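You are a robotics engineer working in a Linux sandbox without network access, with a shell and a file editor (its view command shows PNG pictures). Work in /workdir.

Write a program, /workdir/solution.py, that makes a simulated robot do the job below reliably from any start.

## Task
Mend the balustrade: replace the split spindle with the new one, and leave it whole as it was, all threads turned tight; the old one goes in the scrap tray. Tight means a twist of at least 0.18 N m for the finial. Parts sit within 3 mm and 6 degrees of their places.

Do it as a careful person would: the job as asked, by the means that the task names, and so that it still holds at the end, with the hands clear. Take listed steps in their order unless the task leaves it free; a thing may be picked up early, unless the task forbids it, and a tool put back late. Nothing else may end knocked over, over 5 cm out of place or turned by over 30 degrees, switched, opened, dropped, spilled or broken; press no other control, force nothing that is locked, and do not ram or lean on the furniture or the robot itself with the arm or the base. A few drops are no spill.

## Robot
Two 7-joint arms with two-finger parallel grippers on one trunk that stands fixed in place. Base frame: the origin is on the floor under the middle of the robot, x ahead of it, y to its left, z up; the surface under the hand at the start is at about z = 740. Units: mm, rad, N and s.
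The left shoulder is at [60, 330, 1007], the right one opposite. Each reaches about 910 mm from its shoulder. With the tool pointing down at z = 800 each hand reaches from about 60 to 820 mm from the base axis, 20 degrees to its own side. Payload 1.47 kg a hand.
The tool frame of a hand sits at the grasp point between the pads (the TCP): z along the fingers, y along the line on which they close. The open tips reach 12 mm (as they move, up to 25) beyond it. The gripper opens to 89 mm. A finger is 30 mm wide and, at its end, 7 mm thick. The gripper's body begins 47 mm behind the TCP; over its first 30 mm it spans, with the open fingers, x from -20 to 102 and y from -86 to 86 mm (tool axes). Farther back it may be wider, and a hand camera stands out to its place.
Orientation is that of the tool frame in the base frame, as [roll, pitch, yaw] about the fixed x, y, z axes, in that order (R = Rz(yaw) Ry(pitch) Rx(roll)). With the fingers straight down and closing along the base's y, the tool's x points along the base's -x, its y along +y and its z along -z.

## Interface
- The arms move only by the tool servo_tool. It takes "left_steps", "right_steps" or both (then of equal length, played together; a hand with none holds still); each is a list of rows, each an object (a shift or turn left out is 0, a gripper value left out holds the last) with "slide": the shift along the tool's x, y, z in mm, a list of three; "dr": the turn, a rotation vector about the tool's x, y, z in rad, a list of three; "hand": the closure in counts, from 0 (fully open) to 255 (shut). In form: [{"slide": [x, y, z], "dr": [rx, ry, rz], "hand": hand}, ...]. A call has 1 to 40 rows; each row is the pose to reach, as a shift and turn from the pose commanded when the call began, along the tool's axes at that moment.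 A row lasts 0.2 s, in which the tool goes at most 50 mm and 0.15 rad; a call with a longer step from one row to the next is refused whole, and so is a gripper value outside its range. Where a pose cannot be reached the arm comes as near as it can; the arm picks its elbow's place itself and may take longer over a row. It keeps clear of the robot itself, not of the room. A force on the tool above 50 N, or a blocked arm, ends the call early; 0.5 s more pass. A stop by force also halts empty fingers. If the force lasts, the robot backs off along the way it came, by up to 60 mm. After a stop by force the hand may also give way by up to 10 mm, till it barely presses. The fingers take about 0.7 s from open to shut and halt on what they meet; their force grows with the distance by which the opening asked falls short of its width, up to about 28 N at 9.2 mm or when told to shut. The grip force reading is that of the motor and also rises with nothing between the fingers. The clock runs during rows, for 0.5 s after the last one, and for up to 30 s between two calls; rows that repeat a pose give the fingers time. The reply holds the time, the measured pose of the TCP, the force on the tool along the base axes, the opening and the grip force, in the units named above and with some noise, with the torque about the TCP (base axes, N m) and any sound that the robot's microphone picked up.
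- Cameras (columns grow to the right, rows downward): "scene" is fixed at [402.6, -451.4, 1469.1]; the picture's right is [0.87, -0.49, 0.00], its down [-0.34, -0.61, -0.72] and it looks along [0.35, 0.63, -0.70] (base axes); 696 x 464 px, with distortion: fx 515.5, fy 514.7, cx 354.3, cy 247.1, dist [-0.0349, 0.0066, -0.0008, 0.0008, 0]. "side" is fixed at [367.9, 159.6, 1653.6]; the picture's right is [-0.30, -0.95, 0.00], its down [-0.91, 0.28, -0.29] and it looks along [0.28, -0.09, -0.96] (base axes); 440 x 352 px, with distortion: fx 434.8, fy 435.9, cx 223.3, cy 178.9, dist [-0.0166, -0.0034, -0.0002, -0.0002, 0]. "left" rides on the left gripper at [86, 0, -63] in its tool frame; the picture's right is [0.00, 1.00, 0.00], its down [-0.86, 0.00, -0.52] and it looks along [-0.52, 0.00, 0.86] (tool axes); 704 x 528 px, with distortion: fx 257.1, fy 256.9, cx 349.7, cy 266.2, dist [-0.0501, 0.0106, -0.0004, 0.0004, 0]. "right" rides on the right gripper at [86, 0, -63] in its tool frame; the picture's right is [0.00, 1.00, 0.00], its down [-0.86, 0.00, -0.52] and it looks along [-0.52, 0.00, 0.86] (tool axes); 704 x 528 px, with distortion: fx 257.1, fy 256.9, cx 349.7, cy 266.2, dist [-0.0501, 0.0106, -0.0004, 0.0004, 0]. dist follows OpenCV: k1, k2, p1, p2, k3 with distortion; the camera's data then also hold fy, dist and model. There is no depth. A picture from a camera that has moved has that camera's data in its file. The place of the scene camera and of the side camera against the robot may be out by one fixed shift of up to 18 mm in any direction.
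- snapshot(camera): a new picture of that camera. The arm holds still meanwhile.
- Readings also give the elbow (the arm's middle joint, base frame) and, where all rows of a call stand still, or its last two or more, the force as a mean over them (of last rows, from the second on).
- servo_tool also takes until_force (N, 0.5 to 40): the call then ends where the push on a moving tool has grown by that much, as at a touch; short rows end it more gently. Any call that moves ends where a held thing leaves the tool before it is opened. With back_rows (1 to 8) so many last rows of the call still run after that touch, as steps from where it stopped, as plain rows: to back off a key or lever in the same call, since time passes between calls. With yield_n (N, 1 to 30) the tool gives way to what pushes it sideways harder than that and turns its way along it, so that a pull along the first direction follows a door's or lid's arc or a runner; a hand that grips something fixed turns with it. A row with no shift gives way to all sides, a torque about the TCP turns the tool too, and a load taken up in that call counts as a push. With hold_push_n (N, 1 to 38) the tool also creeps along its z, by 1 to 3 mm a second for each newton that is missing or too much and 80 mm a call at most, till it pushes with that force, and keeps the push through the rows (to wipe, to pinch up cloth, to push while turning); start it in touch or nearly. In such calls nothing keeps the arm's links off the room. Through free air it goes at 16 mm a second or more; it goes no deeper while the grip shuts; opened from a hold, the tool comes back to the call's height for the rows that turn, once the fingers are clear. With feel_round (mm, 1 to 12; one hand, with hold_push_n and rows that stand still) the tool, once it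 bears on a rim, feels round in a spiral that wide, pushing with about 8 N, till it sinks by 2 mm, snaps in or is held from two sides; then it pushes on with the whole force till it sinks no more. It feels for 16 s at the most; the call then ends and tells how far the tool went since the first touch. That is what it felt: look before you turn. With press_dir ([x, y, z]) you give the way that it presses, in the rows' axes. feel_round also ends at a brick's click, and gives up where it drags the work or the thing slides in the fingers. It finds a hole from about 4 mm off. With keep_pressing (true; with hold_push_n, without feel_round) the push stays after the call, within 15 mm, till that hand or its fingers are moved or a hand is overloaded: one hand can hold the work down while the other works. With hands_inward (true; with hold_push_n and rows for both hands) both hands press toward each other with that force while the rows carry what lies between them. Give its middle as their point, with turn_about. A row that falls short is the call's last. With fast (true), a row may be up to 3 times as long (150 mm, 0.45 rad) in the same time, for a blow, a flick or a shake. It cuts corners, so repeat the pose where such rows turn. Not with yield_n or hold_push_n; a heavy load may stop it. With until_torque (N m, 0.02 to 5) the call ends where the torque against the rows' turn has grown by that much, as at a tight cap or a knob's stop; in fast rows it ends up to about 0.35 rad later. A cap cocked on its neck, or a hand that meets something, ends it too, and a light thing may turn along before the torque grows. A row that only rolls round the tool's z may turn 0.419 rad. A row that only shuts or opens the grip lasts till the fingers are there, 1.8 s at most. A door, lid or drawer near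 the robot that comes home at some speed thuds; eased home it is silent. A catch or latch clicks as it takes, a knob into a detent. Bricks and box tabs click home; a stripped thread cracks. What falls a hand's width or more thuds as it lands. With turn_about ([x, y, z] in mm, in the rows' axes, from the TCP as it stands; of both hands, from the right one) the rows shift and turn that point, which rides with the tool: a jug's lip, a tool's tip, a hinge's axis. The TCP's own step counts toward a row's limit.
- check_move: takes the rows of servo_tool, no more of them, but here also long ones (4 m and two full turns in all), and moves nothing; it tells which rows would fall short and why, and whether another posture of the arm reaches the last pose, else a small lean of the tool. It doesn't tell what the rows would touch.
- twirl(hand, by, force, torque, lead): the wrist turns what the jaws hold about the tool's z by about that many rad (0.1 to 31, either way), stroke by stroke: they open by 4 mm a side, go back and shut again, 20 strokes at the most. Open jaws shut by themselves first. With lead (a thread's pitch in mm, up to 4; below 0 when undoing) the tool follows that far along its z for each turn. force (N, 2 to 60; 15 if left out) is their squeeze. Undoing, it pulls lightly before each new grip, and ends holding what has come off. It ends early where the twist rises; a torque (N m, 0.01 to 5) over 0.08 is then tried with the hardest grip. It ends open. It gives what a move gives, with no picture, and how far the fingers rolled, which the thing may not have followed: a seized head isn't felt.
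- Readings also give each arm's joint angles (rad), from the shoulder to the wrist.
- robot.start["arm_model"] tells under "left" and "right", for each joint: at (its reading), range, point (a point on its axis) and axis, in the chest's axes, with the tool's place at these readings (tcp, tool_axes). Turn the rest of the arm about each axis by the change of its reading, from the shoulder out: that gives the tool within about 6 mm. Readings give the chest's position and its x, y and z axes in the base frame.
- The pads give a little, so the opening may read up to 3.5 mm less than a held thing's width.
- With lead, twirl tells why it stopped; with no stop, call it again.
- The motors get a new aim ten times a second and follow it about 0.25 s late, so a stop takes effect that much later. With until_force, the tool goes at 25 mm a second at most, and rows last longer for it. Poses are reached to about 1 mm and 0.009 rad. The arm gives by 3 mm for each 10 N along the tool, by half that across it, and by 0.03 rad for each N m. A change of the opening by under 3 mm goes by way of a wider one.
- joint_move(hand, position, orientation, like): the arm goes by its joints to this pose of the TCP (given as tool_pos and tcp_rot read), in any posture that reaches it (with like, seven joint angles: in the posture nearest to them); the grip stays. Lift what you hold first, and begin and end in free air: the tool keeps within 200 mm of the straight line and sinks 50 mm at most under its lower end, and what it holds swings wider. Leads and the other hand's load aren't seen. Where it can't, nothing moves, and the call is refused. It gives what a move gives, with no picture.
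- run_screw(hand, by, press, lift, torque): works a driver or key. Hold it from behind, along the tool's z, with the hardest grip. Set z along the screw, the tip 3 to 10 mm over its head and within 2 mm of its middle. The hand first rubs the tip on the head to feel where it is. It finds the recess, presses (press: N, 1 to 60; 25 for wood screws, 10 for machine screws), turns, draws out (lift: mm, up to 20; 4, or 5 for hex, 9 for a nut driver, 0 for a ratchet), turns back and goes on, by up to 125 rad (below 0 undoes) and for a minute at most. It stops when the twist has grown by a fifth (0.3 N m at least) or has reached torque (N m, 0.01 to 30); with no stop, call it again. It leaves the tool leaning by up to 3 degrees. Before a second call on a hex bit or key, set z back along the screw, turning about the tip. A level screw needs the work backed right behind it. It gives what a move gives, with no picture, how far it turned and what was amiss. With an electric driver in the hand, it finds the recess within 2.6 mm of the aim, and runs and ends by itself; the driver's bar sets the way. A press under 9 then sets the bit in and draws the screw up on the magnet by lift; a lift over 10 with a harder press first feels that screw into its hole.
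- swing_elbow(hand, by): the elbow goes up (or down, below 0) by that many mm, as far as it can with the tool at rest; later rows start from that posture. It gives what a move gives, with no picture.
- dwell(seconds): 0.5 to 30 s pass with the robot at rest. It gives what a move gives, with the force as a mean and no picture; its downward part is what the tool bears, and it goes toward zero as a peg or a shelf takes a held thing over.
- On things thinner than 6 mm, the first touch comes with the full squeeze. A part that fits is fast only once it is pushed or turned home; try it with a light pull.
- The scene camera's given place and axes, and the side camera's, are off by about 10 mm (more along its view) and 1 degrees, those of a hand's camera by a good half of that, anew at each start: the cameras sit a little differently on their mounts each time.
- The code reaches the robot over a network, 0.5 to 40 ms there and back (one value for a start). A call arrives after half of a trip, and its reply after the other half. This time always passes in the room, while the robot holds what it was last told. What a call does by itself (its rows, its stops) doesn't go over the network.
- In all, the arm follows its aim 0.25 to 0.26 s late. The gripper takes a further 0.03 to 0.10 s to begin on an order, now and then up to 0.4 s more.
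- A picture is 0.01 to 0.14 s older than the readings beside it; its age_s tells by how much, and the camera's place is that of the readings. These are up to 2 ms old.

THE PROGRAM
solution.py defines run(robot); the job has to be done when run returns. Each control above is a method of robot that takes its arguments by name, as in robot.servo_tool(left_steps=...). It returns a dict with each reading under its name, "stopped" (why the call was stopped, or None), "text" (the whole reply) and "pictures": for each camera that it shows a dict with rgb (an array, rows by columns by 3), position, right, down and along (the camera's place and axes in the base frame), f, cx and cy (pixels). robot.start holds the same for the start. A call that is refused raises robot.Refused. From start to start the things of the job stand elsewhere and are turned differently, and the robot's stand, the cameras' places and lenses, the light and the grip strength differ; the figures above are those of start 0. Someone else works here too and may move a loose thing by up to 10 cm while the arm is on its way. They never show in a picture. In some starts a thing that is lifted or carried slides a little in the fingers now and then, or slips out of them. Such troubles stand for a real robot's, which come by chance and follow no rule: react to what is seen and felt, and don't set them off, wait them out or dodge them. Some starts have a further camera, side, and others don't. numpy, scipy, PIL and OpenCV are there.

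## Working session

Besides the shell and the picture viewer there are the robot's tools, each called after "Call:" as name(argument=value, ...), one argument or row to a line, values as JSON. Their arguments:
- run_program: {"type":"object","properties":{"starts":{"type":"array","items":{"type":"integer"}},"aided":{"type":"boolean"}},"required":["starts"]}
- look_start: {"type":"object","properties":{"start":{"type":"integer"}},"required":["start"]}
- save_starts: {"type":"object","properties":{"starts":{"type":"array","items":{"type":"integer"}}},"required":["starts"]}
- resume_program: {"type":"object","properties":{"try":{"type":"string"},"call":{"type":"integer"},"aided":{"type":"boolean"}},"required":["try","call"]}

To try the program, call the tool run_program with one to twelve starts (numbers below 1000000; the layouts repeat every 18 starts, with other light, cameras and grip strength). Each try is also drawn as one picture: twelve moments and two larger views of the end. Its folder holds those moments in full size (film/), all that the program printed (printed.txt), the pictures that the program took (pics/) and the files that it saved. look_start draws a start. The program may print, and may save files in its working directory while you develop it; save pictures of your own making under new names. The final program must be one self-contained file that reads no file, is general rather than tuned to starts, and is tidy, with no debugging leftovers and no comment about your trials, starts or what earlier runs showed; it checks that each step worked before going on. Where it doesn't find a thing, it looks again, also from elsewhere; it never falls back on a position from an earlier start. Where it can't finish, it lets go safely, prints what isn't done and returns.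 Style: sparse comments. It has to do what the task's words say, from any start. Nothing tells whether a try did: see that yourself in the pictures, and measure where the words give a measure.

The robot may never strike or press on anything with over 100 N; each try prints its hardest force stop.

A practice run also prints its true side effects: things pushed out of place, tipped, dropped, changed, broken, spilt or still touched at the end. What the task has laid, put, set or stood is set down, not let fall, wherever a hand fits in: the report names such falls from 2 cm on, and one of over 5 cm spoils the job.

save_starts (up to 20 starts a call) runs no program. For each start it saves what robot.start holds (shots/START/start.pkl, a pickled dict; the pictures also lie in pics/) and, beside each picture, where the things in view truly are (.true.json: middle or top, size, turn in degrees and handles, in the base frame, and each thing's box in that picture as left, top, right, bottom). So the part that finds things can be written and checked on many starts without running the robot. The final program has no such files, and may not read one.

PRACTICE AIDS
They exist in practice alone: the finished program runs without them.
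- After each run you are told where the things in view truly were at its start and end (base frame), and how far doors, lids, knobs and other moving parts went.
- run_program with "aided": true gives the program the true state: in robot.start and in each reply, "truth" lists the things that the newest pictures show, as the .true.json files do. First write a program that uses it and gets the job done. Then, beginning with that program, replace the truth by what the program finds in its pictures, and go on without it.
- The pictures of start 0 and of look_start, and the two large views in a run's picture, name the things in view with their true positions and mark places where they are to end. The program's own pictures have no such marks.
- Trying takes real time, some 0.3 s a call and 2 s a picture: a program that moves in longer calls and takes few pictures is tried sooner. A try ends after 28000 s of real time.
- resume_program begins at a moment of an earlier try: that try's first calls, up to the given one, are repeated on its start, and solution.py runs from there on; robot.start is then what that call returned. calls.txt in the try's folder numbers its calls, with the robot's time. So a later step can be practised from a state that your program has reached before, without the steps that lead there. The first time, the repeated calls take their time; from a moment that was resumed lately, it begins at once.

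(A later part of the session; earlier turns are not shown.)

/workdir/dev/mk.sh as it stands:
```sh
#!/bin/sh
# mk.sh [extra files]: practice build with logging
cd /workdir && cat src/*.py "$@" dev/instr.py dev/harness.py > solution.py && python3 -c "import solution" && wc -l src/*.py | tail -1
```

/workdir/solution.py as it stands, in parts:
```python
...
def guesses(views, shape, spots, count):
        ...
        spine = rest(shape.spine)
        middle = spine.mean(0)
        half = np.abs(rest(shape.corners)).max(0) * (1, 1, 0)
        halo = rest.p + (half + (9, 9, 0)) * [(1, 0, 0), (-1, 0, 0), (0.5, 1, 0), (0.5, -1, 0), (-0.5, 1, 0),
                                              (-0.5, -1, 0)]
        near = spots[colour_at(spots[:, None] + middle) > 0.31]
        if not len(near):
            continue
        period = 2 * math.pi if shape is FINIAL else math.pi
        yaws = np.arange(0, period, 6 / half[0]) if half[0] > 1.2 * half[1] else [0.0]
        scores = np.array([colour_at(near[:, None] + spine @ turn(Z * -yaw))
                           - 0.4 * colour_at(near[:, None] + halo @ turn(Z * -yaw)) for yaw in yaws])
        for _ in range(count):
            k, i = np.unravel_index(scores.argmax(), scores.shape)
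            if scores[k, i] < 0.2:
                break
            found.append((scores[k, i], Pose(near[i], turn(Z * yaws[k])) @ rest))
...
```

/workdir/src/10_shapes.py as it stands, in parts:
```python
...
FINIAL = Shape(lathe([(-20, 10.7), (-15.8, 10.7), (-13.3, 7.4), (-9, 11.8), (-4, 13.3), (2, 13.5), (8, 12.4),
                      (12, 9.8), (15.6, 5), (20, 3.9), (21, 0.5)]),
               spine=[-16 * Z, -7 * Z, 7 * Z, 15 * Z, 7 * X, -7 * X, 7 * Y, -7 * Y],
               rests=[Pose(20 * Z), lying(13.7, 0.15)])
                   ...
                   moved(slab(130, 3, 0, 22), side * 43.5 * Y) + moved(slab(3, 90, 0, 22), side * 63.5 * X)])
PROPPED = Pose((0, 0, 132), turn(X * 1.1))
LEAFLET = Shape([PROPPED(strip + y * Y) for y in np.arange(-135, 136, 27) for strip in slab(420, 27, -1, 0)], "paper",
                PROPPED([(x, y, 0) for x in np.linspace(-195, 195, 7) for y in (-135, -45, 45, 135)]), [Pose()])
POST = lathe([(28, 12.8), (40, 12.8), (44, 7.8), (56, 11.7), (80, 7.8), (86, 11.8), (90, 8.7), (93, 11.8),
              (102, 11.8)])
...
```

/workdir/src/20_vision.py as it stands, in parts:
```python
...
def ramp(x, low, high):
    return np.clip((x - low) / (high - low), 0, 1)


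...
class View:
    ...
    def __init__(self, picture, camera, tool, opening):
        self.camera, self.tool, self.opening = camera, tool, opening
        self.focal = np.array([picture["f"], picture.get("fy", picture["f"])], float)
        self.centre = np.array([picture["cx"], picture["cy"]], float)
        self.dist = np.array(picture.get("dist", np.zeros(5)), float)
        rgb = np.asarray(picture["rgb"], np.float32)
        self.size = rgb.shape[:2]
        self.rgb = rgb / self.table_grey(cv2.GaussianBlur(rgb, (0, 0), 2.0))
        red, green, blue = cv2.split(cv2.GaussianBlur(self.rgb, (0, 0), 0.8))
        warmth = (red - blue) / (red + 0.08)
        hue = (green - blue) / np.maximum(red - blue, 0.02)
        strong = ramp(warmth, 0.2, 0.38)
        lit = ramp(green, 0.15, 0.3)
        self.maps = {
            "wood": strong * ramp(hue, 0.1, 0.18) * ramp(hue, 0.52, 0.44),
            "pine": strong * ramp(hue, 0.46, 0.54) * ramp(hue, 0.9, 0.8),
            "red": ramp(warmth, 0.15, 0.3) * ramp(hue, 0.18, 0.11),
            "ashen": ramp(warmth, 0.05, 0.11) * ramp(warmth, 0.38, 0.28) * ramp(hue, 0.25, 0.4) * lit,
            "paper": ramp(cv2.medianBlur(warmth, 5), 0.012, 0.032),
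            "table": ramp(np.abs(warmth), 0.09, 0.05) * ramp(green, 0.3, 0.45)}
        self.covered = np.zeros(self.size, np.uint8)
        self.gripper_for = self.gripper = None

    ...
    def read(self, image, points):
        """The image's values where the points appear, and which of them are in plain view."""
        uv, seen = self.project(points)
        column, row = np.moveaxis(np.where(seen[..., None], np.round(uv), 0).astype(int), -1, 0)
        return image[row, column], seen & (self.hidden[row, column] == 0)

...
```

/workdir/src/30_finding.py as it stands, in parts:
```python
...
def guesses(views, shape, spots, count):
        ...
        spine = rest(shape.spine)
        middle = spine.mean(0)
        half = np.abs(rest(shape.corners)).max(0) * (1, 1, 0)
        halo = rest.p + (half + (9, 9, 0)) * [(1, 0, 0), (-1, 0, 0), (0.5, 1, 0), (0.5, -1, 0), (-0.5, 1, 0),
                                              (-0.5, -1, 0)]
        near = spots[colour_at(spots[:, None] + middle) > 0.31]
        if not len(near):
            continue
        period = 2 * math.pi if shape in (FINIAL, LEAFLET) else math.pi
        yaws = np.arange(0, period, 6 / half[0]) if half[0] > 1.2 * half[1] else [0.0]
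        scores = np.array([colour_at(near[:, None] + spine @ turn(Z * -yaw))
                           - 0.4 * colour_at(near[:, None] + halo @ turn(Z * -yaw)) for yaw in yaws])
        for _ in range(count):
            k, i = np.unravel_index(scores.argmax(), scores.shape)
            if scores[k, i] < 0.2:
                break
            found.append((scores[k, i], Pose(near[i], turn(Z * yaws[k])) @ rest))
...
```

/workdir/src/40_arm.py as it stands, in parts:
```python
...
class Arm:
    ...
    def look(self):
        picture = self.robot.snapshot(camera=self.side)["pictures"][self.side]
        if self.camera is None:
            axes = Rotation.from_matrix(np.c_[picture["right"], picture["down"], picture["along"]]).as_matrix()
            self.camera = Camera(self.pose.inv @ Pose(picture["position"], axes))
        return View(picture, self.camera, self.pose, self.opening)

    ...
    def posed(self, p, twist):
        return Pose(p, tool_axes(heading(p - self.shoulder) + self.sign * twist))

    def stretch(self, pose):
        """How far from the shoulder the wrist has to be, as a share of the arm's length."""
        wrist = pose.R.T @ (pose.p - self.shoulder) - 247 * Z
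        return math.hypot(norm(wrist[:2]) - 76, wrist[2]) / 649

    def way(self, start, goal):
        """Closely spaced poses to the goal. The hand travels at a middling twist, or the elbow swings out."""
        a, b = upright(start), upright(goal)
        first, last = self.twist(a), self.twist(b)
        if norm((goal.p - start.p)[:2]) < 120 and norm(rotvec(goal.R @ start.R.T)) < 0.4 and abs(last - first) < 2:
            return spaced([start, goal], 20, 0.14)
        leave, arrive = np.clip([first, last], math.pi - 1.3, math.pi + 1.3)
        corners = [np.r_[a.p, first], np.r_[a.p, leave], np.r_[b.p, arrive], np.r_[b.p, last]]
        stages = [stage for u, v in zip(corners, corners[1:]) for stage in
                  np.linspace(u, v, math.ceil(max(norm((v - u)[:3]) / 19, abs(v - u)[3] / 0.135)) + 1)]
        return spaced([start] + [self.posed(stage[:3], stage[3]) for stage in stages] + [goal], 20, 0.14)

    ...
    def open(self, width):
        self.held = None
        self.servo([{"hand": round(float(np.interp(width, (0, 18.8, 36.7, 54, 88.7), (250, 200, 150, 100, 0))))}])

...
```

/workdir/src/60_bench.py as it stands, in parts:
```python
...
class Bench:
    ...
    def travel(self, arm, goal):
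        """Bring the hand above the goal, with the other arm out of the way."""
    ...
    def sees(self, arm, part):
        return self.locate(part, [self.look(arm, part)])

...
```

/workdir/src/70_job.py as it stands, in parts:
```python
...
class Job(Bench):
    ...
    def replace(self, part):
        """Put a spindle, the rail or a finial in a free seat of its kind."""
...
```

```bash
cd /workdir && cat src/60_bench.py src/70_job.py
```

```text
# ---------------------------------------------------------------- knowing where things are

class Part:
    """A loose thing. `pose` is where it was last seen; `seats` are its kind's places in the balustrade."""

    def __init__(self, name, shape, seats=(), pose=None):
        self.name, self.shape, self.seats, self.pose = name, shape, seats, pose
        self.known = pose is not None
        self.tight = False

    @property
    def upright(self):
        return abs(self.pose.R[2, 2]) > 0.9

    @property
    def seat(self):
        """The seat that it is in, or just above."""
        for seat in self.seats if self.known and self.upright else ():
            offset = self.pose.p - seat.p
            if norm(offset[:2]) < 6 and -5 < offset[2] < 26:
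                return seat
        return None

    @property
    def proud(self):
        """How far it is short of home in its seat."""
        return self.pose(self.shape.spine)[:, 2].max() - self.seat(self.shape.spine)[:, 2].max()


class Bench:
    """The two arms and what they have seen."""

    def __init__(self, robot):
        self.arms = [Arm(robot, "right"), Arm(robot, "left")]
        self.busy = self.frame = None
        self.table, self.clutter, self.parts = TABLE_ABOUT, 0.0, []

    def things(self, *but):
        return [(FRAME, self.frame)] + [(p.shape, p.pose) for p in self.parts if p.known and p not in but]

    def relief(self, *but):
        return Relief(self.table, self.things(*but), self.clutter)

    def nearest_arm(self, p):
        return min(self.arms, key=lambda arm: norm(p - arm.shoulder))

    def travel(self, arm, goal):
        """Bring the hand above the goal, with the other arm out of the way."""
        if self.busy is not arm:
            self.withdraw()
        self.busy, points = arm, hand_points(arm.opening)
        if arm.held:
            points = np.vstack([points, arm.hold(arm.held.shape.corners)])
        path = route(arm, arm.pose, goal, self.relief(), points)
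        if not arm.follow(path) or norm(arm.pose.p - path[-1].p) > 15:
            raise Trouble(f"the {arm.side} arm was held up on its way")

    def withdraw(self):
        if self.busy:
            self.travel(self.busy, self.busy.rest)
            self.busy.unwind()
            self.busy = None

    def lookouts(self, arm):
        """Tool poses that show the balustrade and the table round it from all sides."""
        return [arm.posed(self.frame((along * arm.sign, before, 230)), twist) for along, before, twist in
                ((110, 120, 1.9), (110, 60, 0.7), (140, 30, 3.3), (120, 70, 4.9))]

    def survey(self):
        """Find the balustrade, and from it the true places of the hand cameras."""
        for arm in self.arms:
            arm.open(0)
            arm.unwind()
        for ahead in (50, 130, -30):
            views = []
            for arm in self.arms:
                arm.camera = None
                arm.follow([arm.rest.shifted(ahead * X)])
                arm.roll_to(4.9)
                views.append(arm.look())
                arm.unwind()
            self.frame = find_balustrade(views)
            if self.frame is not None and self.close_in(views):
                return views
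        raise Stuck("the balustrade was not found")

    def close_in(self, views):
        for arm in sorted(self.arms, key=lambda arm: -norm(self.frame.p - arm.shoulder)):
            for stand in self.lookouts(arm):
                self.frame, _ = fit(views, BALUSTRADE, self.frame, free((15, 15, 1), (0, 0, 0.03)),
                                    (16, 10, 6, 3), True)
                if arm.stretch(stand) < 0.98:
                    self.travel(arm, stand)
                    views.append(arm.look())
        self.frame, share = fit(views, BALUSTRADE, self.frame, free((9, 9, 1), (0, 0, 0.02)), (16, 8, 4, 2), True)
        if share < 0.55 or min(filling(views, FINIAL, seat)[0] for seat in self.seats(POST_X, FINIAL_Z)) < 0.6:
            self.withdraw()
            return False
        self.table = self.feel_rail(self.busy) - RAIL_Z - 6.5
        self.frame, _ = fit(views, BALUSTRADE, Pose(at_height(self.frame.p, self.table), self.frame.R),
                            free((5, 5, 0), (0, 0, 0.01)), (8, 4, 2, 2), True)
        return True

    def feel_rail(self, arm):
        """The height of the rail's top, by a light touch with the shut fingers."""
        self.travel(arm, arm.posed(self.frame((82 * arm.sign, 0, RAIL_Z + 55)), math.pi))
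        if arm.rise(self.frame.p[2] + RAIL_Z + 15 - arm.pose.p[2], 1.5, until_force=3):
            raise Stuck("the rail was not felt where it was seen")
        top = arm.pose.p[2] - tip_reach(arm.opening)
        arm.rise(70)
        return top

    def seats(self, along, height):
        return [self.frame @ Pose((x, 0, height)) for x in along]

    def take_stock(self, views):
        holes, posts, top = self.seats(HOLE_X, SPINDLE_Z), self.seats(POST_X, FINIAL_Z), self.seats([0], RAIL_Z)
        self.rail = Part("rail", RAIL, top, top[0])
        self.finials = [Part("finial", FINIAL, posts, post) for post in posts]
        self.parts = [self.rail] + self.finials
        for view in views:
            view.cover(self.things()[1:])
        bad = min(holes, key=lambda hole: filling(views, SPINDLE, hole)[0])
        if filling(views, SPINDLE, bad)[0] > 0.6:
            raise Stuck("no spindle looks split")
        self.split, self.tray = Part("split spindle", SPLIT, holes, bad), Part("scrap tray", TRAY)
        spare = Part("new spindle", SPINDLE, holes)
        self.spindles = [Part("spindle", SPINDLE, holes, hole) for hole in holes if hole is not bad] + [spare]
        self.parts += self.spindles + [self.split, self.tray]
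        for part in (spare, self.tray):
            if not self.locate(part, views):
                self.find(part)
        self.clutter = clutter_heights(views, self.table, self.things())
        # Only the side where the spare was laid out is known to have room for a leaning arm.
        self.leans = {arm: 1.0 if arm is self.nearest_arm(spare.pose.p) else 0.2 for arm in self.arms}

    def locate(self, part, views):
        """Update the part's pose from the pictures: at its last place, in a free seat or on the table."""
        for view in views:
            view.cover(self.things(part, self.tray))
        taken = [other.seat for other in self.parts if other is not part]
        found = best_match(views, part.shape, [part.pose] if part.pose else [], part.seats)
        if found is None:
            spots = grid((140, -520), (960, 520), 4 if part.shape.width < 28 else 7, self.table).reshape(-1, 3)
            height = Relief.at(self.relief(part).heights(), spots)
            spots[:, 2] += np.where(height <= TRAY_FLOOR + 1, height, 0)
            likely = guesses(views, part.shape, spots[height < 60], 10)
            found = best_match(views, part.shape, [s for s in part.seats if s not in taken] + likely, part.seats)
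        if found is not None:
            part.pose, part.known = found, True
        return found is not None

    def look(self, arm, *but):
        """A picture; things that it shows to have left their places are sought in it."""
        view = arm.look()
        for part in self.parts:
            if part.known and part not in but and part is not self.split and not arm.held:
                view.cover(self.things(part, self.tray))
                fill, visible = filling([view], part.shape, part.pose)
                if visible > 0.5 and fill < 0.6:
                    self.locate(part, [view])
        return view

    def sees(self, arm, part):
        return self.locate(part, [self.look(arm, part)])

    def find(self, part):
        """Look for a part from where the hand is, then from higher up, then from all round."""
        arm = self.busy or self.arms[0]
        if self.sees(arm, part):
            return
        above = at_height(upright(arm.pose).p, self.table + 210)
        stands = [(arm, arm.posed(above, twist)) for twist in (math.pi, 1.2, 5.0)]
        for other in sorted(self.arms, key=lambda other: other is not arm):
            stands += [(other, stand) for stand in self.lookouts(other) + [other.rest]]
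        for arm, stand in stands:
            if arm.stretch(stand) < 0.98:
                self.travel(arm, stand)
                if self.sees(arm, part):
                    return
        raise Stuck(f"the {part.name} was not found")


# ---------------------------------------------------------------- the job

STROKE = 4.0
TIGHT = 0.26


class Job(Bench):
    def free_spot(self, part, rest, near, arms):
        """A pose on bare table close to `near`, with room round it and well within the arms' reach."""
        spots = grid((280, -260), (600, 260), 10, self.table).reshape(-1, 3)
        room = Relief.at(self.relief(part).room(), spots[:, None] + rest(part.shape.spine)).min(1)
        cost = np.linalg.norm((spots - near)[:, :2], axis=1) + 0.15 * np.maximum(90 - room, 0) ** 2
        for arm in arms:
            cost += 3 * np.maximum(np.linalg.norm((spots - arm.shoulder)[:, :2], axis=1) - 580, 0)
        return rest.shifted(spots[cost.argmin()])

    def fetch(self, part, goals):
        """Pick a part up so that it can go to one of `goals()`. Returns the grasp, or None if there is none."""
        for _ in range(6):
            planned = part.pose
            grasp = choose_grasp(self.leans, part.shape, planned, goals(), self.relief(part))
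            if grasp is None:
                return None
            arm = grasp.arm
            arm.open(grasp.opening)
            self.travel(arm, grasp.pick)
            if part.seat and part.proud < 2:
                break
            if not self.sees(arm, part):
                self.find(part)
            elif np.abs(part.pose(part.shape.spine) - planned(part.shape.spine)).max() < 8:
                break
        else:
            raise Trouble(f"the {part.name} does not stay put")
        pick = part.pose @ planned.inv @ grasp.pick
        arm.settle(Pose(at_height(pick.p, arm.pose.p[2]), pick.R), 1.5)
        arm.follow([pick.shifted(3 * Z)], 5, until_force=5)
        if arm.pose.p[2] > pick.p[2] + 6:
            raise Trouble(f"the fingers met something above the {part.name}")
        arm.settle(pick, 0.8)
        self.grip(arm, part, grasp.hold)
        if not arm.rise(26 if part is self.rail else 14, 3, until_force=12):
            arm.follow([pick], 3, until_force=5)
            arm.open(part.shape.width + 10)
            raise Trouble(f"the {part.name} does not come free")
        return grasp

    @staticmethod
    def grip(arm, part, hold):
        arm.shut()
        part.known = False
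        if not -7 < arm.opening - part.shape.width < 4:
            raise Trouble(f"the fingers missed the {part.name}")
        arm.held, arm.hold = part, hold

    def check_hold(self, arm):
        """See how the part lies in the fingers now; it may have slid."""
        view, axes = arm.look(), arm.pose.R.T
        view.cover(self.things(self.tray))
        freedom = np.vstack([free((2, 0.3, 2), (0.01, 0.05, 0.01)) @ np.kron(np.eye(2), axes), free((0, 0, 5))])
        pose, share = fit([view], arm.held.shape, arm.pose @ arm.hold, freedom, (20, 12, 8, 5, 3, 2, 2))
        if share > 0.4:
            arm.hold = arm.pose.inv @ pose
        return view

    def lower(self, arm, goal, gap, force):
        """Line the held part up `gap` above the goal and lower it till it bears; how far it stays short."""
        place = goal @ arm.hold.inv
        arm.settle(Pose(at_height(place.p, max(arm.pose.p[2], place.p[2] + gap)), place.R), 2.0)
        if arm.follow([place.shifted(gap * Z)], 5, until_force=force):
            arm.settle(place.shifted(gap * Z))
            arm.rise(-gap - 8, 1.5, until_force=force)
        return arm.pose.p[2] - place.p[2]

    def insert(self, arm, goal, gap):
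        """Put the held part in or on its seat, feeling for it if need be."""
        for _ in range(3):
            self.travel(arm, goal @ arm.hold.inv)
            self.check_hold(arm)
            short = self.lower(arm, goal, gap, 5)
            if 3 < short < gap:
                short -= arm.pose.p[2]
                arm.servo([{}] * 3, hold_push_n=8, feel_round=4, press_dir=(-arm.pose.R[2]).tolist())
                short += arm.pose.p[2]
            if -5 < short < 3:
                return
            arm.rise(gap, 5)
        raise Trouble(f"the {arm.held.name} does not go home")

    def let_go(self, arm, pose):
        """Open, back off upward and see that the part is where it was put."""
        part = arm.held
        part.pose, part.known = pose, True
        arm.open(arm.opening + 11)
        arm.rise(max(self.relief().lift(arm.pose(hand_points(arm.opening)), 12), 0) + 25, 10)
        self.find(part)

    def set_down(self, arm, spot):
        self.travel(arm, spot @ arm.hold.inv)
        self.check_hold(arm)
        if self.lower(arm, spot, 8, 3) > 8:
            raise Trouble(f"the {arm.held.name} met something above the table")
        self.let_go(arm, spot)

    def park(self, part):
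        """Move a part to bare table, where it is easier to take: a finial upright, the rail square."""
        lead = max(self.arms, key=self.leans.get)
        near = part.pose.p if part is self.rail else self.frame((0, 200, 0)) * (1, 0, 1)
        if part is self.rail:
            rests = [Pose(R=turn(Z * wrap(heading(self.frame.R[:, 0]) - heading(part.pose.R[:, 0]), math.pi))
                          @ turn(Z * heading(part.pose.R[:, 0]))) @ RAIL.rests[0]]
        else:
            rests = [Pose(R=turn(Z * heading(lead.shoulder - near))) @ part.shape.rests[1]]
            if part.shape is FINIAL:
                rests.insert(0, FINIAL.rests[0])
        for rest in rests:
            arms = [self.nearest_arm(self.frame.p)] if part is self.rail else self.arms
            grasp = self.fetch(part, lambda: [self.free_spot(part, rest, near, arms).shifted(Z)])
            if grasp:
                return self.set_down(grasp.arm, (grasp.place @ grasp.hold).shifted(-Z))
        raise Stuck(f"there is no way to take hold of the {part.name}")

    def scrap(self, part):
        def goals():
            return [self.tray.pose @ Pose(R=turn(Z * yaw)) @ lying(TRAY_FLOOR + 20, rise)
                    for yaw in (0, -0.25, 0.25, -0.5, 0.5) for rise in (0, -0.15, 0.15)]

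        grasp = self.fetch(part, goals)
        if grasp is None:
            return self.park(part)
        arm, place = grasp.arm, grasp.place
        for _ in range(4):
            self.travel(arm, place)
            before, view = self.tray.pose, self.check_hold(arm)
            if not self.locate(self.tray, [view]):
                self.find(self.tray)
            options = stances(arm, SPLIT, grasp.hold, goals(), self.relief(), self.leans[arm])
            if not options:
                break
            if norm(self.tray.pose.p - before.p) < 8 and norm((arm.pose.p - place.p)[:2]) < 15:
                goal = self.tray.pose @ before.inv @ place @ grasp.hold
                if self.lower(arm, goal.shifted(-8 * Z), 14, 2.5) > 14:
                    break
                lie = Pose(at_height(goal.p, self.table), turn(Z * heading(goal.R[:, 2]))) @ lying(TRAY_FLOOR + 9)
                self.let_go(arm, lie)
                return self.find(self.tray)
            place = options[0][1]
        raise Trouble("the split spindle could not be laid in the tray")

    def replace(self, part):
        """Put a spindle, the rail or a finial in a free seat of its kind."""
        taken = [other.seat for other in self.parts if other is not part]
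        seat = min((seat for seat in part.seats if seat not in taken), key=lambda seat: norm(seat.p - part.pose.p))
        if part is self.rail and seat.R[:, 0] @ part.pose.R[:, 0] < 0:
            seat = seat @ Pose(R=turn(Z * math.pi))
        if part.shape is FINIAL:
            seat = seat.shifted(THREAD_LENGTH * Z)
        grasp = self.fetch(part, lambda: [seat] if part.upright or part.shape is SPINDLE else [])
        if grasp is None:
            return self.park(part)
        self.insert(grasp.arm, grasp.place @ grasp.hold, {RAIL: 29, FINIAL: 11, SPINDLE: 14}[part.shape])
        if part.shape is not FINIAL:
            return self.let_go(grasp.arm, seat)
        grasp.arm.held, part.pose, part.known = None, seat, True
        grasp.arm.roll(self.stroke_left(grasp.arm, 1), hold_push_n=4, until_torque=TIGHT)
        return self.tighten(part)

    @staticmethod
    def stroke_left(arm, way):
        return STROKE / 2 + way * arm.sign * (arm.twist(arm.pose) - math.pi)

    def fresh_grip(self, finial, way):
        """Take the finial on its post with a whole stroke ahead; `way` is 1 to screw on, -1 to undo."""
        arm = self.nearest_arm(finial.pose.p)
        start = arm.posed(finial.seat.p + 13 * Z, math.pi + way * arm.sign * STROKE / 2)
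        if norm(arm.pose.p - start.p) > 25:
            arm.open(FINIAL.width + 22)
            self.travel(arm, start)
            arm.settle(Pose(at_height(start.p, arm.pose.p[2]), start.R), 2.0)
            if not arm.follow([start], 5, until_force=6):
                raise Trouble("the fingers met something above the finial")
        else:
            arm.open(FINIAL.width + 11)
            arm.roll_to(arm.twist(start))
        arm.settle(start, 0.9)
        arm.shut()
        if abs(arm.opening - FINIAL.width) > 5:
            finial.known = False
            raise Trouble("the fingers missed the finial")
        return arm

    def unscrew(self, finial):
        thread = 2 * math.pi * THREAD_LENGTH / THREAD_PITCH
        for turned in np.arange(STROKE, 1.6 * thread, STROKE):
            arm = self.fresh_grip(finial, -1)
            arm.roll(-STROKE, -STROKE * THREAD_PITCH / (2 * math.pi))
            hold = Pose((arm.pose.p[2] - finial.seat.p[2] - THREAD_LENGTH) * Z, DOWN)
            if turned > thread and arm.rise(8, 1, until_force=6):
                break
        else:
            raise Trouble("the finial does not come off")
        near = finial.seat(-0.15 * self.frame.inv(finial.seat.p) * X + 110 * Y)
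        arm.held, arm.hold, finial.known, finial.tight = finial, hold, False, False
        spot = self.free_spot(finial, FINIAL.rests[0], near, [arm])
        self.set_down(arm, Pose(spot.p, arm.posed(spot.p, math.pi).R @ DOWN))

    def tighten(self, finial):
        """Screw the finial down, the last of the way in small turns, till the wrist feels it tight."""
        arm, turned, felt = self.fresh_grip(finial, 1), 0.0, []
        while not (len(felt) > 1 and min(felt[-2:]) > TIGHT or len(felt) > 11 and np.median(felt[-9:]) > 0.2):
            if turned > 3 * math.pi * THREAD_LENGTH / THREAD_PITCH or len(felt) > 60:
                raise Trouble("the finial does not get tight")
            if self.stroke_left(arm, 1) < 0.2:
                self.fresh_grip(finial, 1)
            left = self.stroke_left(arm, 1)
            if felt:
                arm.roll(0.06)
            elif turned < STROKE:
                arm.roll(left, step=0.2, hold_push_n=4, until_torque=0.15)
            else:
                arm.roll(left, left * THREAD_PITCH / (2 * math.pi), 0.2, until_torque=0.15)
            turned += max(left - self.stroke_left(arm, 1), 0.05)
            if felt or arm.stopped or arm.torque > 0.1:
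                felt.append(arm.torque)
            if len(felt) > 3 and np.mean(felt[-4:]) < 0.04:
                felt = []
        arm.open(FINIAL.width + 16)
        arm.rise(60)
        finial.pose = finial.seat
        self.find(finial)
        if not finial.seat or finial.proud > 2.5:
            raise Trouble("the finial is tight but not down on the rail")
        finial.tight = True

    def scrapped(self):
        inside = np.abs(self.tray.pose.inv(self.split.pose(SPLIT.spine)))
        return self.split.known and bool((inside < (60, 40, 22)).all())

    def next_step(self):
        """What is to be done next and to which part, from where the parts are now."""
        loose = [spindle for spindle in self.spindles if not spindle.seat or spindle.proud > 3]
        if not self.split.seat and not self.scrapped():
            return self.scrap, self.split
        if self.rail.seat and (loose or self.rail.proud > 3):
            fitted = [finial for finial in self.finials if finial.seat]
            return (self.unscrew, fitted[-1]) if fitted else (self.park, self.rail)
        if self.split.seat:
            return self.scrap, self.split
        if loose or not self.rail.seat:
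            return self.replace, (loose + [self.rail])[0]
        for finial in self.finials[::-1]:
            if not (finial.seat and finial.tight):
                return self.tighten if finial.seat else self.replace, finial
        return None

    def recover(self):
        """Empty the hand, get it clear and find whatever has gone astray."""
        arm = self.busy
        if arm and arm.held:
            self.put_back(arm)
        elif arm:
            arm.open(arm.opening + 12)
            self.travel(arm, arm.pose)
            arm.wait(2)
            self.look(arm)
        for part in self.parts:
            if not part.known:
                self.find(part)

    def put_back(self, arm):
        part = arm.held
        options = stances(arm, part.shape, arm.hold, [part.pose.shifted(12 * Z)], self.relief(), 1.2)
        if not options:
            raise Stuck(f"there is nowhere to put the {part.name}")
        self.insert(arm, (options[0][1] @ arm.hold).shifted(-12 * Z), 29)
        self.let_go(arm, part.pose)

    def inspect(self):
        """Look the work over from both ends; True if nothing is left to do."""
        for arm in sorted(self.arms, key=lambda arm: arm is not self.busy):
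            self.travel(arm, self.lookouts(arm)[0])
            self.look(arm)
        self.withdraw()
        return self.next_step() is None

    def mend(self):
        self.take_stock(self.survey())
        upset = False
        for _ in range(40):
            try:
                if upset:
                    self.recover()
                    upset = False
                step = self.next_step()
                if step:
                    step[0](step[1])
                elif self.inspect():
                    return
            except Trouble as trouble:
                print(f"Trying again: {trouble}.")
                upset = True
        raise Stuck("too many steps failed")


def run(robot):
    job = Job(robot)
    try:
        job.mend()
        print("Done.")
    except (Stuck, Trouble, robot.Refused) as reason:
        print(f"Stopped: {reason}.")
```

```bash
cd /workdir && cat dev/instr.py dev/harness.py dev/lib.py dev/data.py dev/mont.py dev/s1.py dev/s2.py; ls runs | head -80
```

```text
def instrument(rec):
    import functools
    def truth_err(name, pose):
        name = {'rail': 'top rail', 'new spindle': 'spindle'}.get(name, name)
        ts = [t for t in rec.truth or [] if t['name'] == name]
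        if not ts or pose is None: return ''
        t = min(ts, key=lambda t: norm(np.array(t.get('centre', t.get('top'))) - pose.p))
        return 'ERR %s true yaw %s tilt %s' % (pose.p - t.get('centre', t.get('top')), t['yaw'], t.get('tilt'))
    def wrap_(cls, name, after=None, before=None):
        f = getattr(cls, name) if cls else globals()[name]
        def inner(*a, **k):
            if before: rec.note(before(*a))
            t = time.process_time(); r = f(*a, **k)
            if after: rec.note(after(r, *a), '(%.1fs)' % (time.process_time() - t))
            return r
        setattr(cls, name, inner) if cls else globals().__setitem__(name, inner)
    rec.fits = []
    real_fit = fit
    def inner(*a, **k):
        r = real_fit(*a, **k); rec.fits.append(round(100 * r[1])); return r
    globals()['fit'] = inner
    def shares():
        s, rec.fits = rec.fits, []; return s[-12:]
    for n in ('unscrew', 'park', 'scrap', 'replace', 'tighten', 'find', 'drag'):
        if hasattr(Job, n): wrap_(Job, n, before=lambda s, p, *a, n=n: 'STEP %s %s' % (n, p.name))
    wrap_(Job, 'close_in', lambda r, s, v: 'FRAME %s %s %s %s' % (r, fmt(s.frame), shares(), [a.camera.mount.p for a in s.arms]))
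    wrap_(Job, 'locate', lambda r, s, p, v, *a: 'LOC %s %s %s %s %s' % (p.name, r, fmt(p.pose), shares(), truth_err(p.name, p.pose)))
    wrap_(Job, 'check_hold', lambda r, s, a, *x: 'HOLD %s %s %s %s' % (a.held.name, fmt(a.hold), shares(), truth_err(a.held.name, a.pose @ a.hold)))
    wrap_(Job, 'lower', lambda r, *a: 'SHORT %.1f' % r)
    wrap_(None, 'choose_grasp', lambda g, *a: 'GRASP ' + ('None' if g is None else '%s hold %s pick %s tw %.1f place %s tw %.1f open %.0f' % (g.arm.side, g.hold.p, fmt(g.pick), g.arm.twist(g.pick), fmt(g.place), g.arm.twist(g.place), g.opening)))
    if 'meddle' in globals(): meddle(rec, wrap_)


# ================= practice harness (not part of the final file)
import pickle, time, traceback, builtins, sys
np.set_printoptions(precision=1, suppress=True, linewidth=200)
class Rec:
    def __init__(s, robot):
        s.r, s.start, s.Refused, s.calls = robot, robot.start, robot.Refused, []
        s.log = open('log.txt', 'w', buffering=1); s.pics = 0; s.t = 0; s.truth = None
    def note(s, *a): builtins.print(*a, file=s.log)
    def __getattr__(s, name):
        def call(**kw):
            f, st = sys._getframe(1), []
            while f and len(st) < 9: st.append(f.f_code.co_name); f = f.f_back
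            st = [n for n in st if n not in ('servo', 'run', 'real_run', '<module>', '<listcomp>', '<genexpr>', 'inner', 'mend', 'main', '_run_code', '_run_module_as_main')][:4]
            try: rep = getattr(s.r, name)(**kw)
            except s.Refused as e:
                s.calls.append((name, kw, str(e))); s.note('#%d' % len(s.calls), name, '<'.join(st), 'REFUSED', e); raise
            keep = dict(rep); keep['text'] = '\n'.join(l for l in rep['text'].split('\n') if not l.startswith(('truth', 'left_', 'right_', 'chest', 'time', 'left joints', 'right joints', 'head pan')))
            keep['pictures'] = {k: {**p, 'rgb': cv2.imencode('.png', np.asarray(p['rgb']))[1]} for k, p in rep.get('pictures', {}).items()}
            s.calls.append((name, kw, keep)); s.truth = rep.get('truth', s.truth)
            side = kw.get('hand') or kw.get('camera') or ('left' if 'left_steps' in kw else 'right')
            o = {k: v for k, v in kw.items() if k in ('until_force', 'until_torque', 'hold_push_n', 'feel_round')}
            if side + '_tool_pos' in rep:
                s.t = rep['time']
                s.note('#%d' % len(s.calls), '%.0fs' % s.t, side[0], '<'.join(st), o or '', np.array(rep[side + '_tool_pos']), 'f', np.array(rep[side + '_force']), 'tz', rep[side + '_ft_torque'][2], 'w', rep[side + '_gripper_width'], 'q', np.array(rep[side + '_joint angles'])[[2, 4, 5, 6]], 'ey %.0f' % rep[side + '_elbow'][1], keep['text'][:110].replace('\n', '|'))
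            else: s.note('#%d' % len(s.calls), name, side[0], '<'.join(st), keep['text'][:160] if name != 'snapshot' else '')
            return rep
        return call
def fmt(p): return 'None' if p is None else '%s ax%s yaw %.0f' % (p.p, (p.R[:, 2] * 100).round().astype(int), math.degrees(heading(p.R[:, 0])))
real_run = run
def run(robot):
    global print, REC
    REC = rec = Rec(robot)
    def print(*a): builtins.print('%.0fs' % rec.t, *a); rec.note('PRINT', *a)
    try:
        if 'instrument' in globals(): instrument(rec)
        real_run(rec)
    except Exception:
        rec.note(traceback.format_exc()); builtins.print(traceback.format_exc()[-300:])
    finally:
        if type(robot).__name__ != 'Fake':
            pickle.dump(({k: v for k, v in robot.start.items() if k != 'pictures'}, rec.calls), open('calls.pkl', 'wb'))
import glob
for _f in sorted(glob.glob('/workdir/src/*.py')):
    exec(compile(open(_f).read(),_f,'exec'))
from data import *
np.set_printoptions(precision=2,suppress=True,linewidth=200)
def given(l):
    p=l['pic']; R=Rotation.from_matrix(np.c_[p['right'],p['down'],p['along']]).as_matrix()
    return Pose(l['p'],l['R']).inv@Pose(p['position'],R)
def mkviews(L):
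    cams={}
    for l in L:
        if l['side'] not in cams: cams[l['side']]=Camera(given(l))
    def mk(l):
        return View(l['pic'],cams[l['side']],Pose(l['p'],l['R']),l['w'])
    return cams,mk
def draw(v,items,sc=1,reach=None):
    im=np.clip(v.rgb*130,0,255).astype(np.uint8)
    e=cv2.morphologyEx(v.hidden,cv2.MORPH_GRADIENT,np.ones((2,2),np.uint8)); im[e>0]=(0,0,255)
    im=cv2.resize(im,None,fx=sc,fy=sc,interpolation=cv2.INTER_CUBIC)
    for sh,po in items:
        for uv in (v.contour(sh,po)[1],v.rims(sh,po)[1]):
            for u in (uv+0.5)*sc-0.5: cv2.circle(im,tuple(np.round(u).astype(int)),0 if sc<2 else 1,(0,255,0),-1)
    return im
CS={1:(660,90),3:(660,190),4:(610,140),17:(610,140),10:(660,140)}
def frame_of(run): return Pose((*CS.get(int(run.split('start')[1])%18,(610,90)),740),turn(Z*math.pi/2))
def surveyed(run,n=10):
    L=shots(run); cams,mk=mkviews(L); vs=[mk(l) for l in L[:n]]; F=frame_of(run)
    fit(vs,BALUSTRADE,F,free((.01,.01,.01)),(25,18,12,8,5,3,2),True)
    return L,mk,vs,F
import pickle,cv2,numpy as np
def load(run):
    L=pickle.load(open(f'/workdir/runs/{run}/views.pkl','rb'))
    for l in L:
        if l['pic']['rgb'].ndim<3: l['pic']['rgb']=cv2.imdecode(l['pic']['rgb'],1)
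    return L
def sheet(ims,cols,out='/workdir/v/a.png',sc=1,labels=None,gamma=0.7):
    o=[]
    for k,im in enumerate(ims):
        if im.ndim==2: im=cv2.cvtColor(np.clip(im*255,0,255).astype(np.uint8),cv2.COLOR_GRAY2RGB)
        else: im=(255*(im/255.)**gamma).astype(np.uint8)
        im=cv2.resize(im,None,fx=sc,fy=sc,interpolation=cv2.INTER_CUBIC if sc>1 else cv2.INTER_AREA)
        if labels: cv2.putText(im,str(labels[k]),(3,14),0,0.5,(255,255,0),1)
        o.append(im)
    h=max(i.shape[0] for i in o);w=max(i.shape[1] for i in o)
    M=np.zeros((-(-len(o)//cols)*h,cols*w,3),np.uint8)
    for k,i in enumerate(o): M[k//cols*h:k//cols*h+i.shape[0],k%cols*w:k%cols*w+i.shape[1]]=i
    cv2.imwrite(out,M[...,::-1])
def calls(run):
    st,C=pickle.load(open(f'/workdir/runs/{run}/calls.pkl','rb')); return st,C
def shots(run):
    from scipy.spatial.transform import Rotation
    last,C=calls(run); L=[]
    for i,(n,kw,r) in enumerate(C):
        if isinstance(r,str): continue
        if 'left_tool_pos' in r: last=r
        if n=='snapshot' and kw['camera'] in ('left','right'):
            k=kw['camera']; p=r['pictures'][k]
            L.append(dict(i=i+1,side=k,pic={**p,'rgb':cv2.imdecode(p['rgb'],1)},p=last[k+'_tool_pos'],R=Rotation.from_euler('xyz',last[k+'_tcp_rot']).as_matrix(),w=max(0,last[k+'_gripper_width']),truth=r.get('truth')))
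    return L
import sys,cv2,numpy as np
# mont.py out cols scale files...
out,cols,sc=sys.argv[1],int(sys.argv[2]),float(sys.argv[3])
ims=[]
for f in sys.argv[4:]:
    crop=None
    if ':' in f: f,c=f.split(':'); crop=list(map(int,c.split(',')))
    im=cv2.imread(f)
    if crop: im=im[crop[1]:crop[3],crop[0]:crop[2]]
    im=(255*(im/255.)**0.7).astype(np.uint8)
    im=cv2.resize(im,None,fx=sc,fy=sc,interpolation=cv2.INTER_CUBIC if sc>1 else cv2.INTER_AREA)
    cv2.putText(im,'/'.join(f.split('/')[-3::2])[:-4],(3,14),0,0.5,(0,255,255),1)
    ims.append(im)
h=max(i.shape[0] for i in ims);w=max(i.shape[1] for i in ims)
rows=-(-len(ims)//cols)
M=np.zeros((rows*h,cols*w,3),np.uint8)
for k,i in enumerate(ims): M[k//cols*h:k//cols*h+i.shape[0],k%cols*w:k%cols*w+i.shape[1]]=i
cv2.imwrite(out,M)
def run(robot):
    job = Job(robot)
    job.take_stock(job.survey())
    job.withdraw()
    cv2.imwrite('relief.png', np.clip(job.relief().heights() * 2, 0, 255).astype(np.uint8)[::-1, ::-1])
def run(robot):
    arm = Arm(robot, "right")
    def off():
        aside = np.cross(Z, unit((upright(arm.pose).p - arm.shoulder) * (1, 1, 0))) * arm.sign
        return round((arm.elbow - arm.shoulder) @ aside)
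    def jm(p, tw, like):
        pose = arm.posed(np.array(p, float), tw)
        arm.read(robot.joint_move(hand='right', position=pose.p.tolist(), orientation=Rotation.from_matrix(pose.R).as_euler("xyz").tolist(), like=like))
    def go(p, tw):
        arm.follow(arm.way(arm.pose, arm.posed(np.array(p, float), tw))); return off()
    A, B, C, D = (610, -255, 886), (490, -230, 790), (420, -230, 1000), (350, -100, 790)
    for name, like in (('top', [0.2, -0.1, 0, 2.1, 0, 1.2, 0]), ('in', [-0.6, -0.4, 0.8, 2.1, 0.3, 1.2, 0])):
        jm(C, 3.14, like); print(name, off())
        print(' shifts', [go(p, 3.14) for p in (A, B, C, D, A, B, C)])
        for p in (A, B, C):
            jm(C, 3.14, like); go(p, 3.14)
            print(' rolls', p, off(), [go(p, t) for t in (4.7, 3.14, 1.6, 4.7, 1.6, 4.7, 1.6, 0.6, 3.14)])
002_start0
003_start0
004_start0
005_start0
006_start1
006_start15
006_start3
006_start9
008_start0
008_start12
008_start13
008_start2
008_start4
008_start5
008_start7
008_start8
009_start2
010_start2
011_start0
011_start1
011_start11
011_start15
011_start17
011_start18
011_start3
011_start6
011_start9
012_start0
013_start0
013_start1
013_start11
013_start3
013_start6
013_start9
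```

View /workdir/start0/pics/000_scene.png

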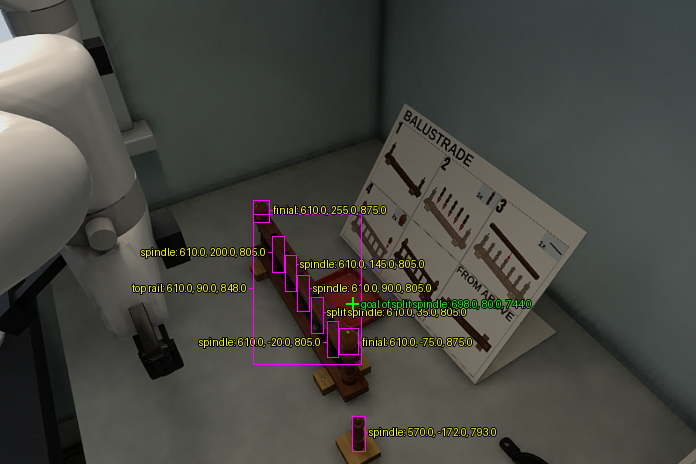

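```bash
cd /workdir && python3 - <<'E'
import re
def sub(f,a,b):
    s=open(f).read(); assert s.count(a)==1,(f,a,s.count(a)); open(f,'w').write(s.replace(a,b))
s=open('src/10_shapes.py').read()
i=s.index('PROPPED ='); j=s.index('POST = lathe')
open('dev/leaflet.txt','w').write(s[i:j]); open('src/10_shapes.py','w').write(s[:i]+s[j:])
sub('src/20_vision.py','''            "paper": ramp(cv2.medianBlur(warmth, 5), 0.012, 0.032),\n''','')
sub('src/30_finding.py','if shape in (FINIAL, LEAFLET) else','if shape is FINIAL else')
sub('src/60_bench.py','''        return [arm.posed(self.frame((along * arm.sign, before, 230)), twist) for along, before, twist in''','''        return [arm.nearest(self.frame((along * arm.sign, before, 230)), twist) for along, before, twist in''')
sub('src/60_bench.py','''                if arm.stretch(stand) < 0.98:
                    self.travel(arm, stand)
                    views.append(arm.look())''','''                self.travel(arm, stand)
                views.append(arm.look())''')
sub('src/60_bench.py','''[(arm, arm.posed(above, twist))''','''[(arm, arm.nearest(above, twist))''')
sub('src/60_bench.py','''            if arm.stretch(stand) < 0.98:
                self.travel(arm, stand)
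                if self.sees(arm, part):
                    return''','''            self.travel(arm, stand)
            if self.sees(arm, part):
                return''')
sub('src/40_arm.py','''    def way(self, start, goal):''','''    def nearest(self, p, twist):
        """The same as `posed`, but drawn toward the shoulder till it is within reach."""
        for share in np.arange(0, 0.8, 0.02):
            pose = self.posed(p + share * (self.shoulder - p) * (1, 1, 0), twist)
            if self.stretch(pose) < 0.96:
                break
        return pose

    def way(self, start, goal):''')
E
cat > dev/ed.py <<'E'
def sub(f,a,b):
    import glob
    f=glob.glob('/workdir/src/%s*'%f)[0] if not f.endswith('.py') else f
    s=open(f).read(); assert s.count(a)==1,(f,a[:60],s.count(a)); open(f,'w').write(s.replace(a,b))
def between(f,a,b,new):
    "replace from the start of a up to (not including) b"
    import glob
    f=glob.glob('/workdir/src/%s*'%f)[0] if not f.endswith('.py') else f
    s=open(f).read(); assert s.count(a)==1,(f,a[:60],s.count(a)); i=s.index(a); j=s.index(b,i+1) if b else len(s)
    open(f,'w').write(s[:i]+new+s[j:])
E
sh dev/mk.sh
```

```text
 1276 total
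```

Call:
run_program(
  starts=[0,2,3,9],
  aided=true,
)

```text
start 0: the program ran to its end; ended at 781 s after 501 calls; force stops 0; side effects: none; picture: runs/014_start0/film.png
truly, at the start (base frame, mm): spindle middle [610.0, 200.0, 805.0], turned -90.0 degrees; spindle middle [610.0, 145.0, 805.0], turned -90.0 degrees; spindle middle [610.0, 90.0, 805.0], turned -90.0 degrees; spindle middle [570.0, -172.0, 793.0], turned -90.0 degrees; spindle middle [610.0, -20.0, 805.0], turned -90.0 degrees; top rail middle [610.0, 90.0, 848.0], turned -90.0 degrees; finial middle [610.0, 255.0, 875.0], turned -90.0 degrees; finial middle [610.0, -75.0, 875.0], turned -90.0 degrees; split spindle middle [610.0, 35.0, 805.0], turned -90.0 degrees; scrap tray top [698.0, 80.0, 744.0], turned 4.0 degrees
truly, at the end (base frame, mm): spindle middle [610.0, 200.0, 805.0], turned -90.0 degrees; spindle middle [610.0, 145.0, 805.0], turned -90.0 degrees; spindle middle [610.0, 90.0, 805.0], turned -90.0 degrees; spindle middle [610.0, 36.0, 805.0], turned -61.0 degrees; spindle middle [610.0, -20.0, 805.0], turned -90.0 degrees; top rail middle [609.0, 90.0, 848.0], turned -90.0 degrees; finial middle [610.0, 255.0, 875.0], turned -98.0 degrees; finial middle [610.0, -75.0, 875.0], turned -85.0 degrees; split spindle middle [698.0, 79.0, 753.0], turned 171.0 degrees; scrap tray top [698.0, 80.0, 744.0], turned 4.0 degrees; copper cup pull middle [630.0, -290.0, 752.0], turned 0.0 degrees; copper cup pull middle [630.0, -365.0, 752.0], turned 0.0 degrees
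384s Trying again: the split spindle could not be laid in the tray.
389s Trying again: the split spindle left the fingers.
781s Done.

start 2: the program ran to its end; ended at 709 s after 436 calls; force stops 0; side effects: none; picture: runs/014_start2/film.png
truly, at the start (base frame, mm): spindle middle [610.0, 200.0, 805.0], turned -90.0 degrees; spindle middle [610.0, 145.0, 805.0], turned -90.0 degrees; spindle middle [610.0, 90.0, 805.0], turned -90.0 degrees; spindle middle [570.0, -172.0, 793.0], turned -90.0 degrees; spindle middle [610.0, -20.0, 805.0], turned -90.0 degrees; top rail middle [610.0, 90.0, 848.0], turned -90.0 degrees; finial middle [610.0, 255.0, 875.0], turned -90.0 degrees; finial middle [610.0, -75.0, 875.0], turned -90.0 degrees; split spindle middle [610.0, 35.0, 805.0], turned -90.0 degrees; scrap tray top [734.0, -170.0, 744.0], turned 86.0 degrees
truly, at the end (base frame, mm): spindle middle [610.0, 200.0, 805.0], turned -90.0 degrees; spindle middle [610.0, 145.0, 805.0], turned -90.0 degrees; spindle middle [610.0, 90.0, 805.0], turned -90.0 degrees; spindle middle [610.0, 35.0, 805.0], turned -60.0 degrees; spindle middle [610.0, -20.0, 805.0], turned -90.0 degrees; top rail middle [609.0, 91.0, 848.0], turned -90.0 degrees; finial middle [610.0, 255.0, 875.0], turned -100.0 degrees; finial middle [610.0, -75.0, 875.0], turned -89.0 degrees; split spindle middle [735.0, -175.0, 753.0], turned 115.0 degrees; scrap tray top [734.0, -170.0, 744.0], turned 86.0 degrees; copper cup pull middle [630.0, -290.0, 752.0], turned 0.0 degrees; copper cup pull middle [630.0, -365.0, 752.0], turned 0.0 degrees
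709s Done.

start 3: the program ran to its end; ended at 384 s after 264 calls; force stops 0; side effects: none; picture: runs/014_start3/film.png
truly, at the start (base frame, mm): spindle middle [660.0, 300.0, 805.0], turned -90.0 degrees; spindle middle [660.0, 245.0, 805.0], turned -90.0 degrees; spindle middle [660.0, 190.0, 805.0], turned -90.0 degrees; spindle middle [620.0, -72.0, 793.0], turned -90.0 degrees; spindle middle [660.0, 80.0, 805.0], turned -90.0 degrees; top rail middle [660.0, 190.0, 848.0], turned -90.0 degrees; finial middle [660.0, 355.0, 875.0], turned -90.0 degrees; finial middle [660.0, 25.0, 875.0], turned -90.0 degrees; split spindle middle [660.0, 135.0, 805.0], turned -90.0 degrees; scrap tray top [790.0, -69.0, 744.0], turned -30.0 degrees
truly, at the end (base frame, mm): spindle middle [660.0, 300.0, 805.0], turned -90.0 degrees; spindle middle [660.0, 245.0, 805.0], turned -90.0 degrees; spindle middle [660.0, 190.0, 805.0], turned -90.0 degrees; spindle middle [659.0, 135.0, 805.0], turned -122.0 degrees; spindle middle [660.0, 80.0, 805.0], turned -90.0 degrees; top rail middle [420.0, 190.0, 746.0], turned -90.0 degrees; finial middle [539.0, 250.0, 760.0], turned -86.0 degrees; finial middle [582.0, 108.0, 760.0], turned -75.0 degrees; split spindle middle [789.0, -68.0, 753.0], turned 123.0 degrees; scrap tray top [790.0, -69.0, 744.0], turned -30.0 degrees; scrap tray middle [790.0, -69.0, 751.0], turned -30.0 degrees; leaflet middle [911.0, 277.0, 873.0], turned -101.0 degrees; copper cup pull middle [680.0, -190.0, 752.0], turned 0.0 degrees; copper cup pull middle [680.0, -265.0, 752.0], turned 0.0 degrees; unwaxed cup pull middle [830.0, -239.0, 752.0], turned -86.0 degrees
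384s Stopped: there is no way to take hold of the new spindle.

start 9: the program ran to its end; ended at 748 s after 453 calls; force stops 0; side effects: none; picture: runs/014_start9/film.png
truly, at the start (base frame, mm): spindle middle [610.0, 200.0, 805.0], turned -90.0 degrees; spindle middle [610.0, 145.0, 805.0], turned -90.0 degrees; spindle middle [610.0, 90.0, 805.0], turned -90.0 degrees; spindle middle [570.0, -172.0, 793.0], turned -90.0 degrees; spindle middle [610.0, -20.0, 805.0], turned -90.0 degrees; top rail middle [610.0, 90.0, 848.0], turned -90.0 degrees; finial middle [610.0, 255.0, 875.0], turned -90.0 degrees; finial middle [610.0, -75.0, 875.0], turned -90.0 degrees; split spindle middle [610.0, 35.0, 805.0], turned -90.0 degrees; scrap tray top [420.0, -14.0, 744.0], turned 29.0 degrees; scrap tray middle [420.0, -14.0, 751.0], turned 29.0 degrees
truly, at the end (base frame, mm): spindle middle [610.0, 200.0, 805.0], turned -90.0 degrees; spindle middle [610.0, 145.0, 805.0], turned -90.0 degrees; spindle middle [610.0, 90.0, 805.0], turned -90.0 degrees; spindle middle [610.0, 35.0, 805.0], turned -60.0 degrees; spindle middle [610.0, -20.0, 805.0], turned -90.0 degrees; top rail middle [609.0, 89.0, 848.0], turned -90.0 degrees; finial middle [610.0, 255.0, 875.0], turned -96.0 degrees; finial middle [610.0, -75.0, 875.0], turned -87.0 degrees; split spindle middle [420.0, -17.0, 753.0], turned -180.0 degrees; scrap tray top [420.0, -14.0, 744.0], turned 29.0 degrees; copper cup pull middle [630.0, -290.0, 752.0], turned 0.0 degrees; scrap tray middle [420.0, -14.0, 751.0], turned 29.0 degrees; copper cup pull middle [630.0, -365.0, 752.0], turned 0.0 degrees
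693s Trying again: the finial is tight but not down on the rail.
718s Trying again: the finial does not come free.
748s Done.
```

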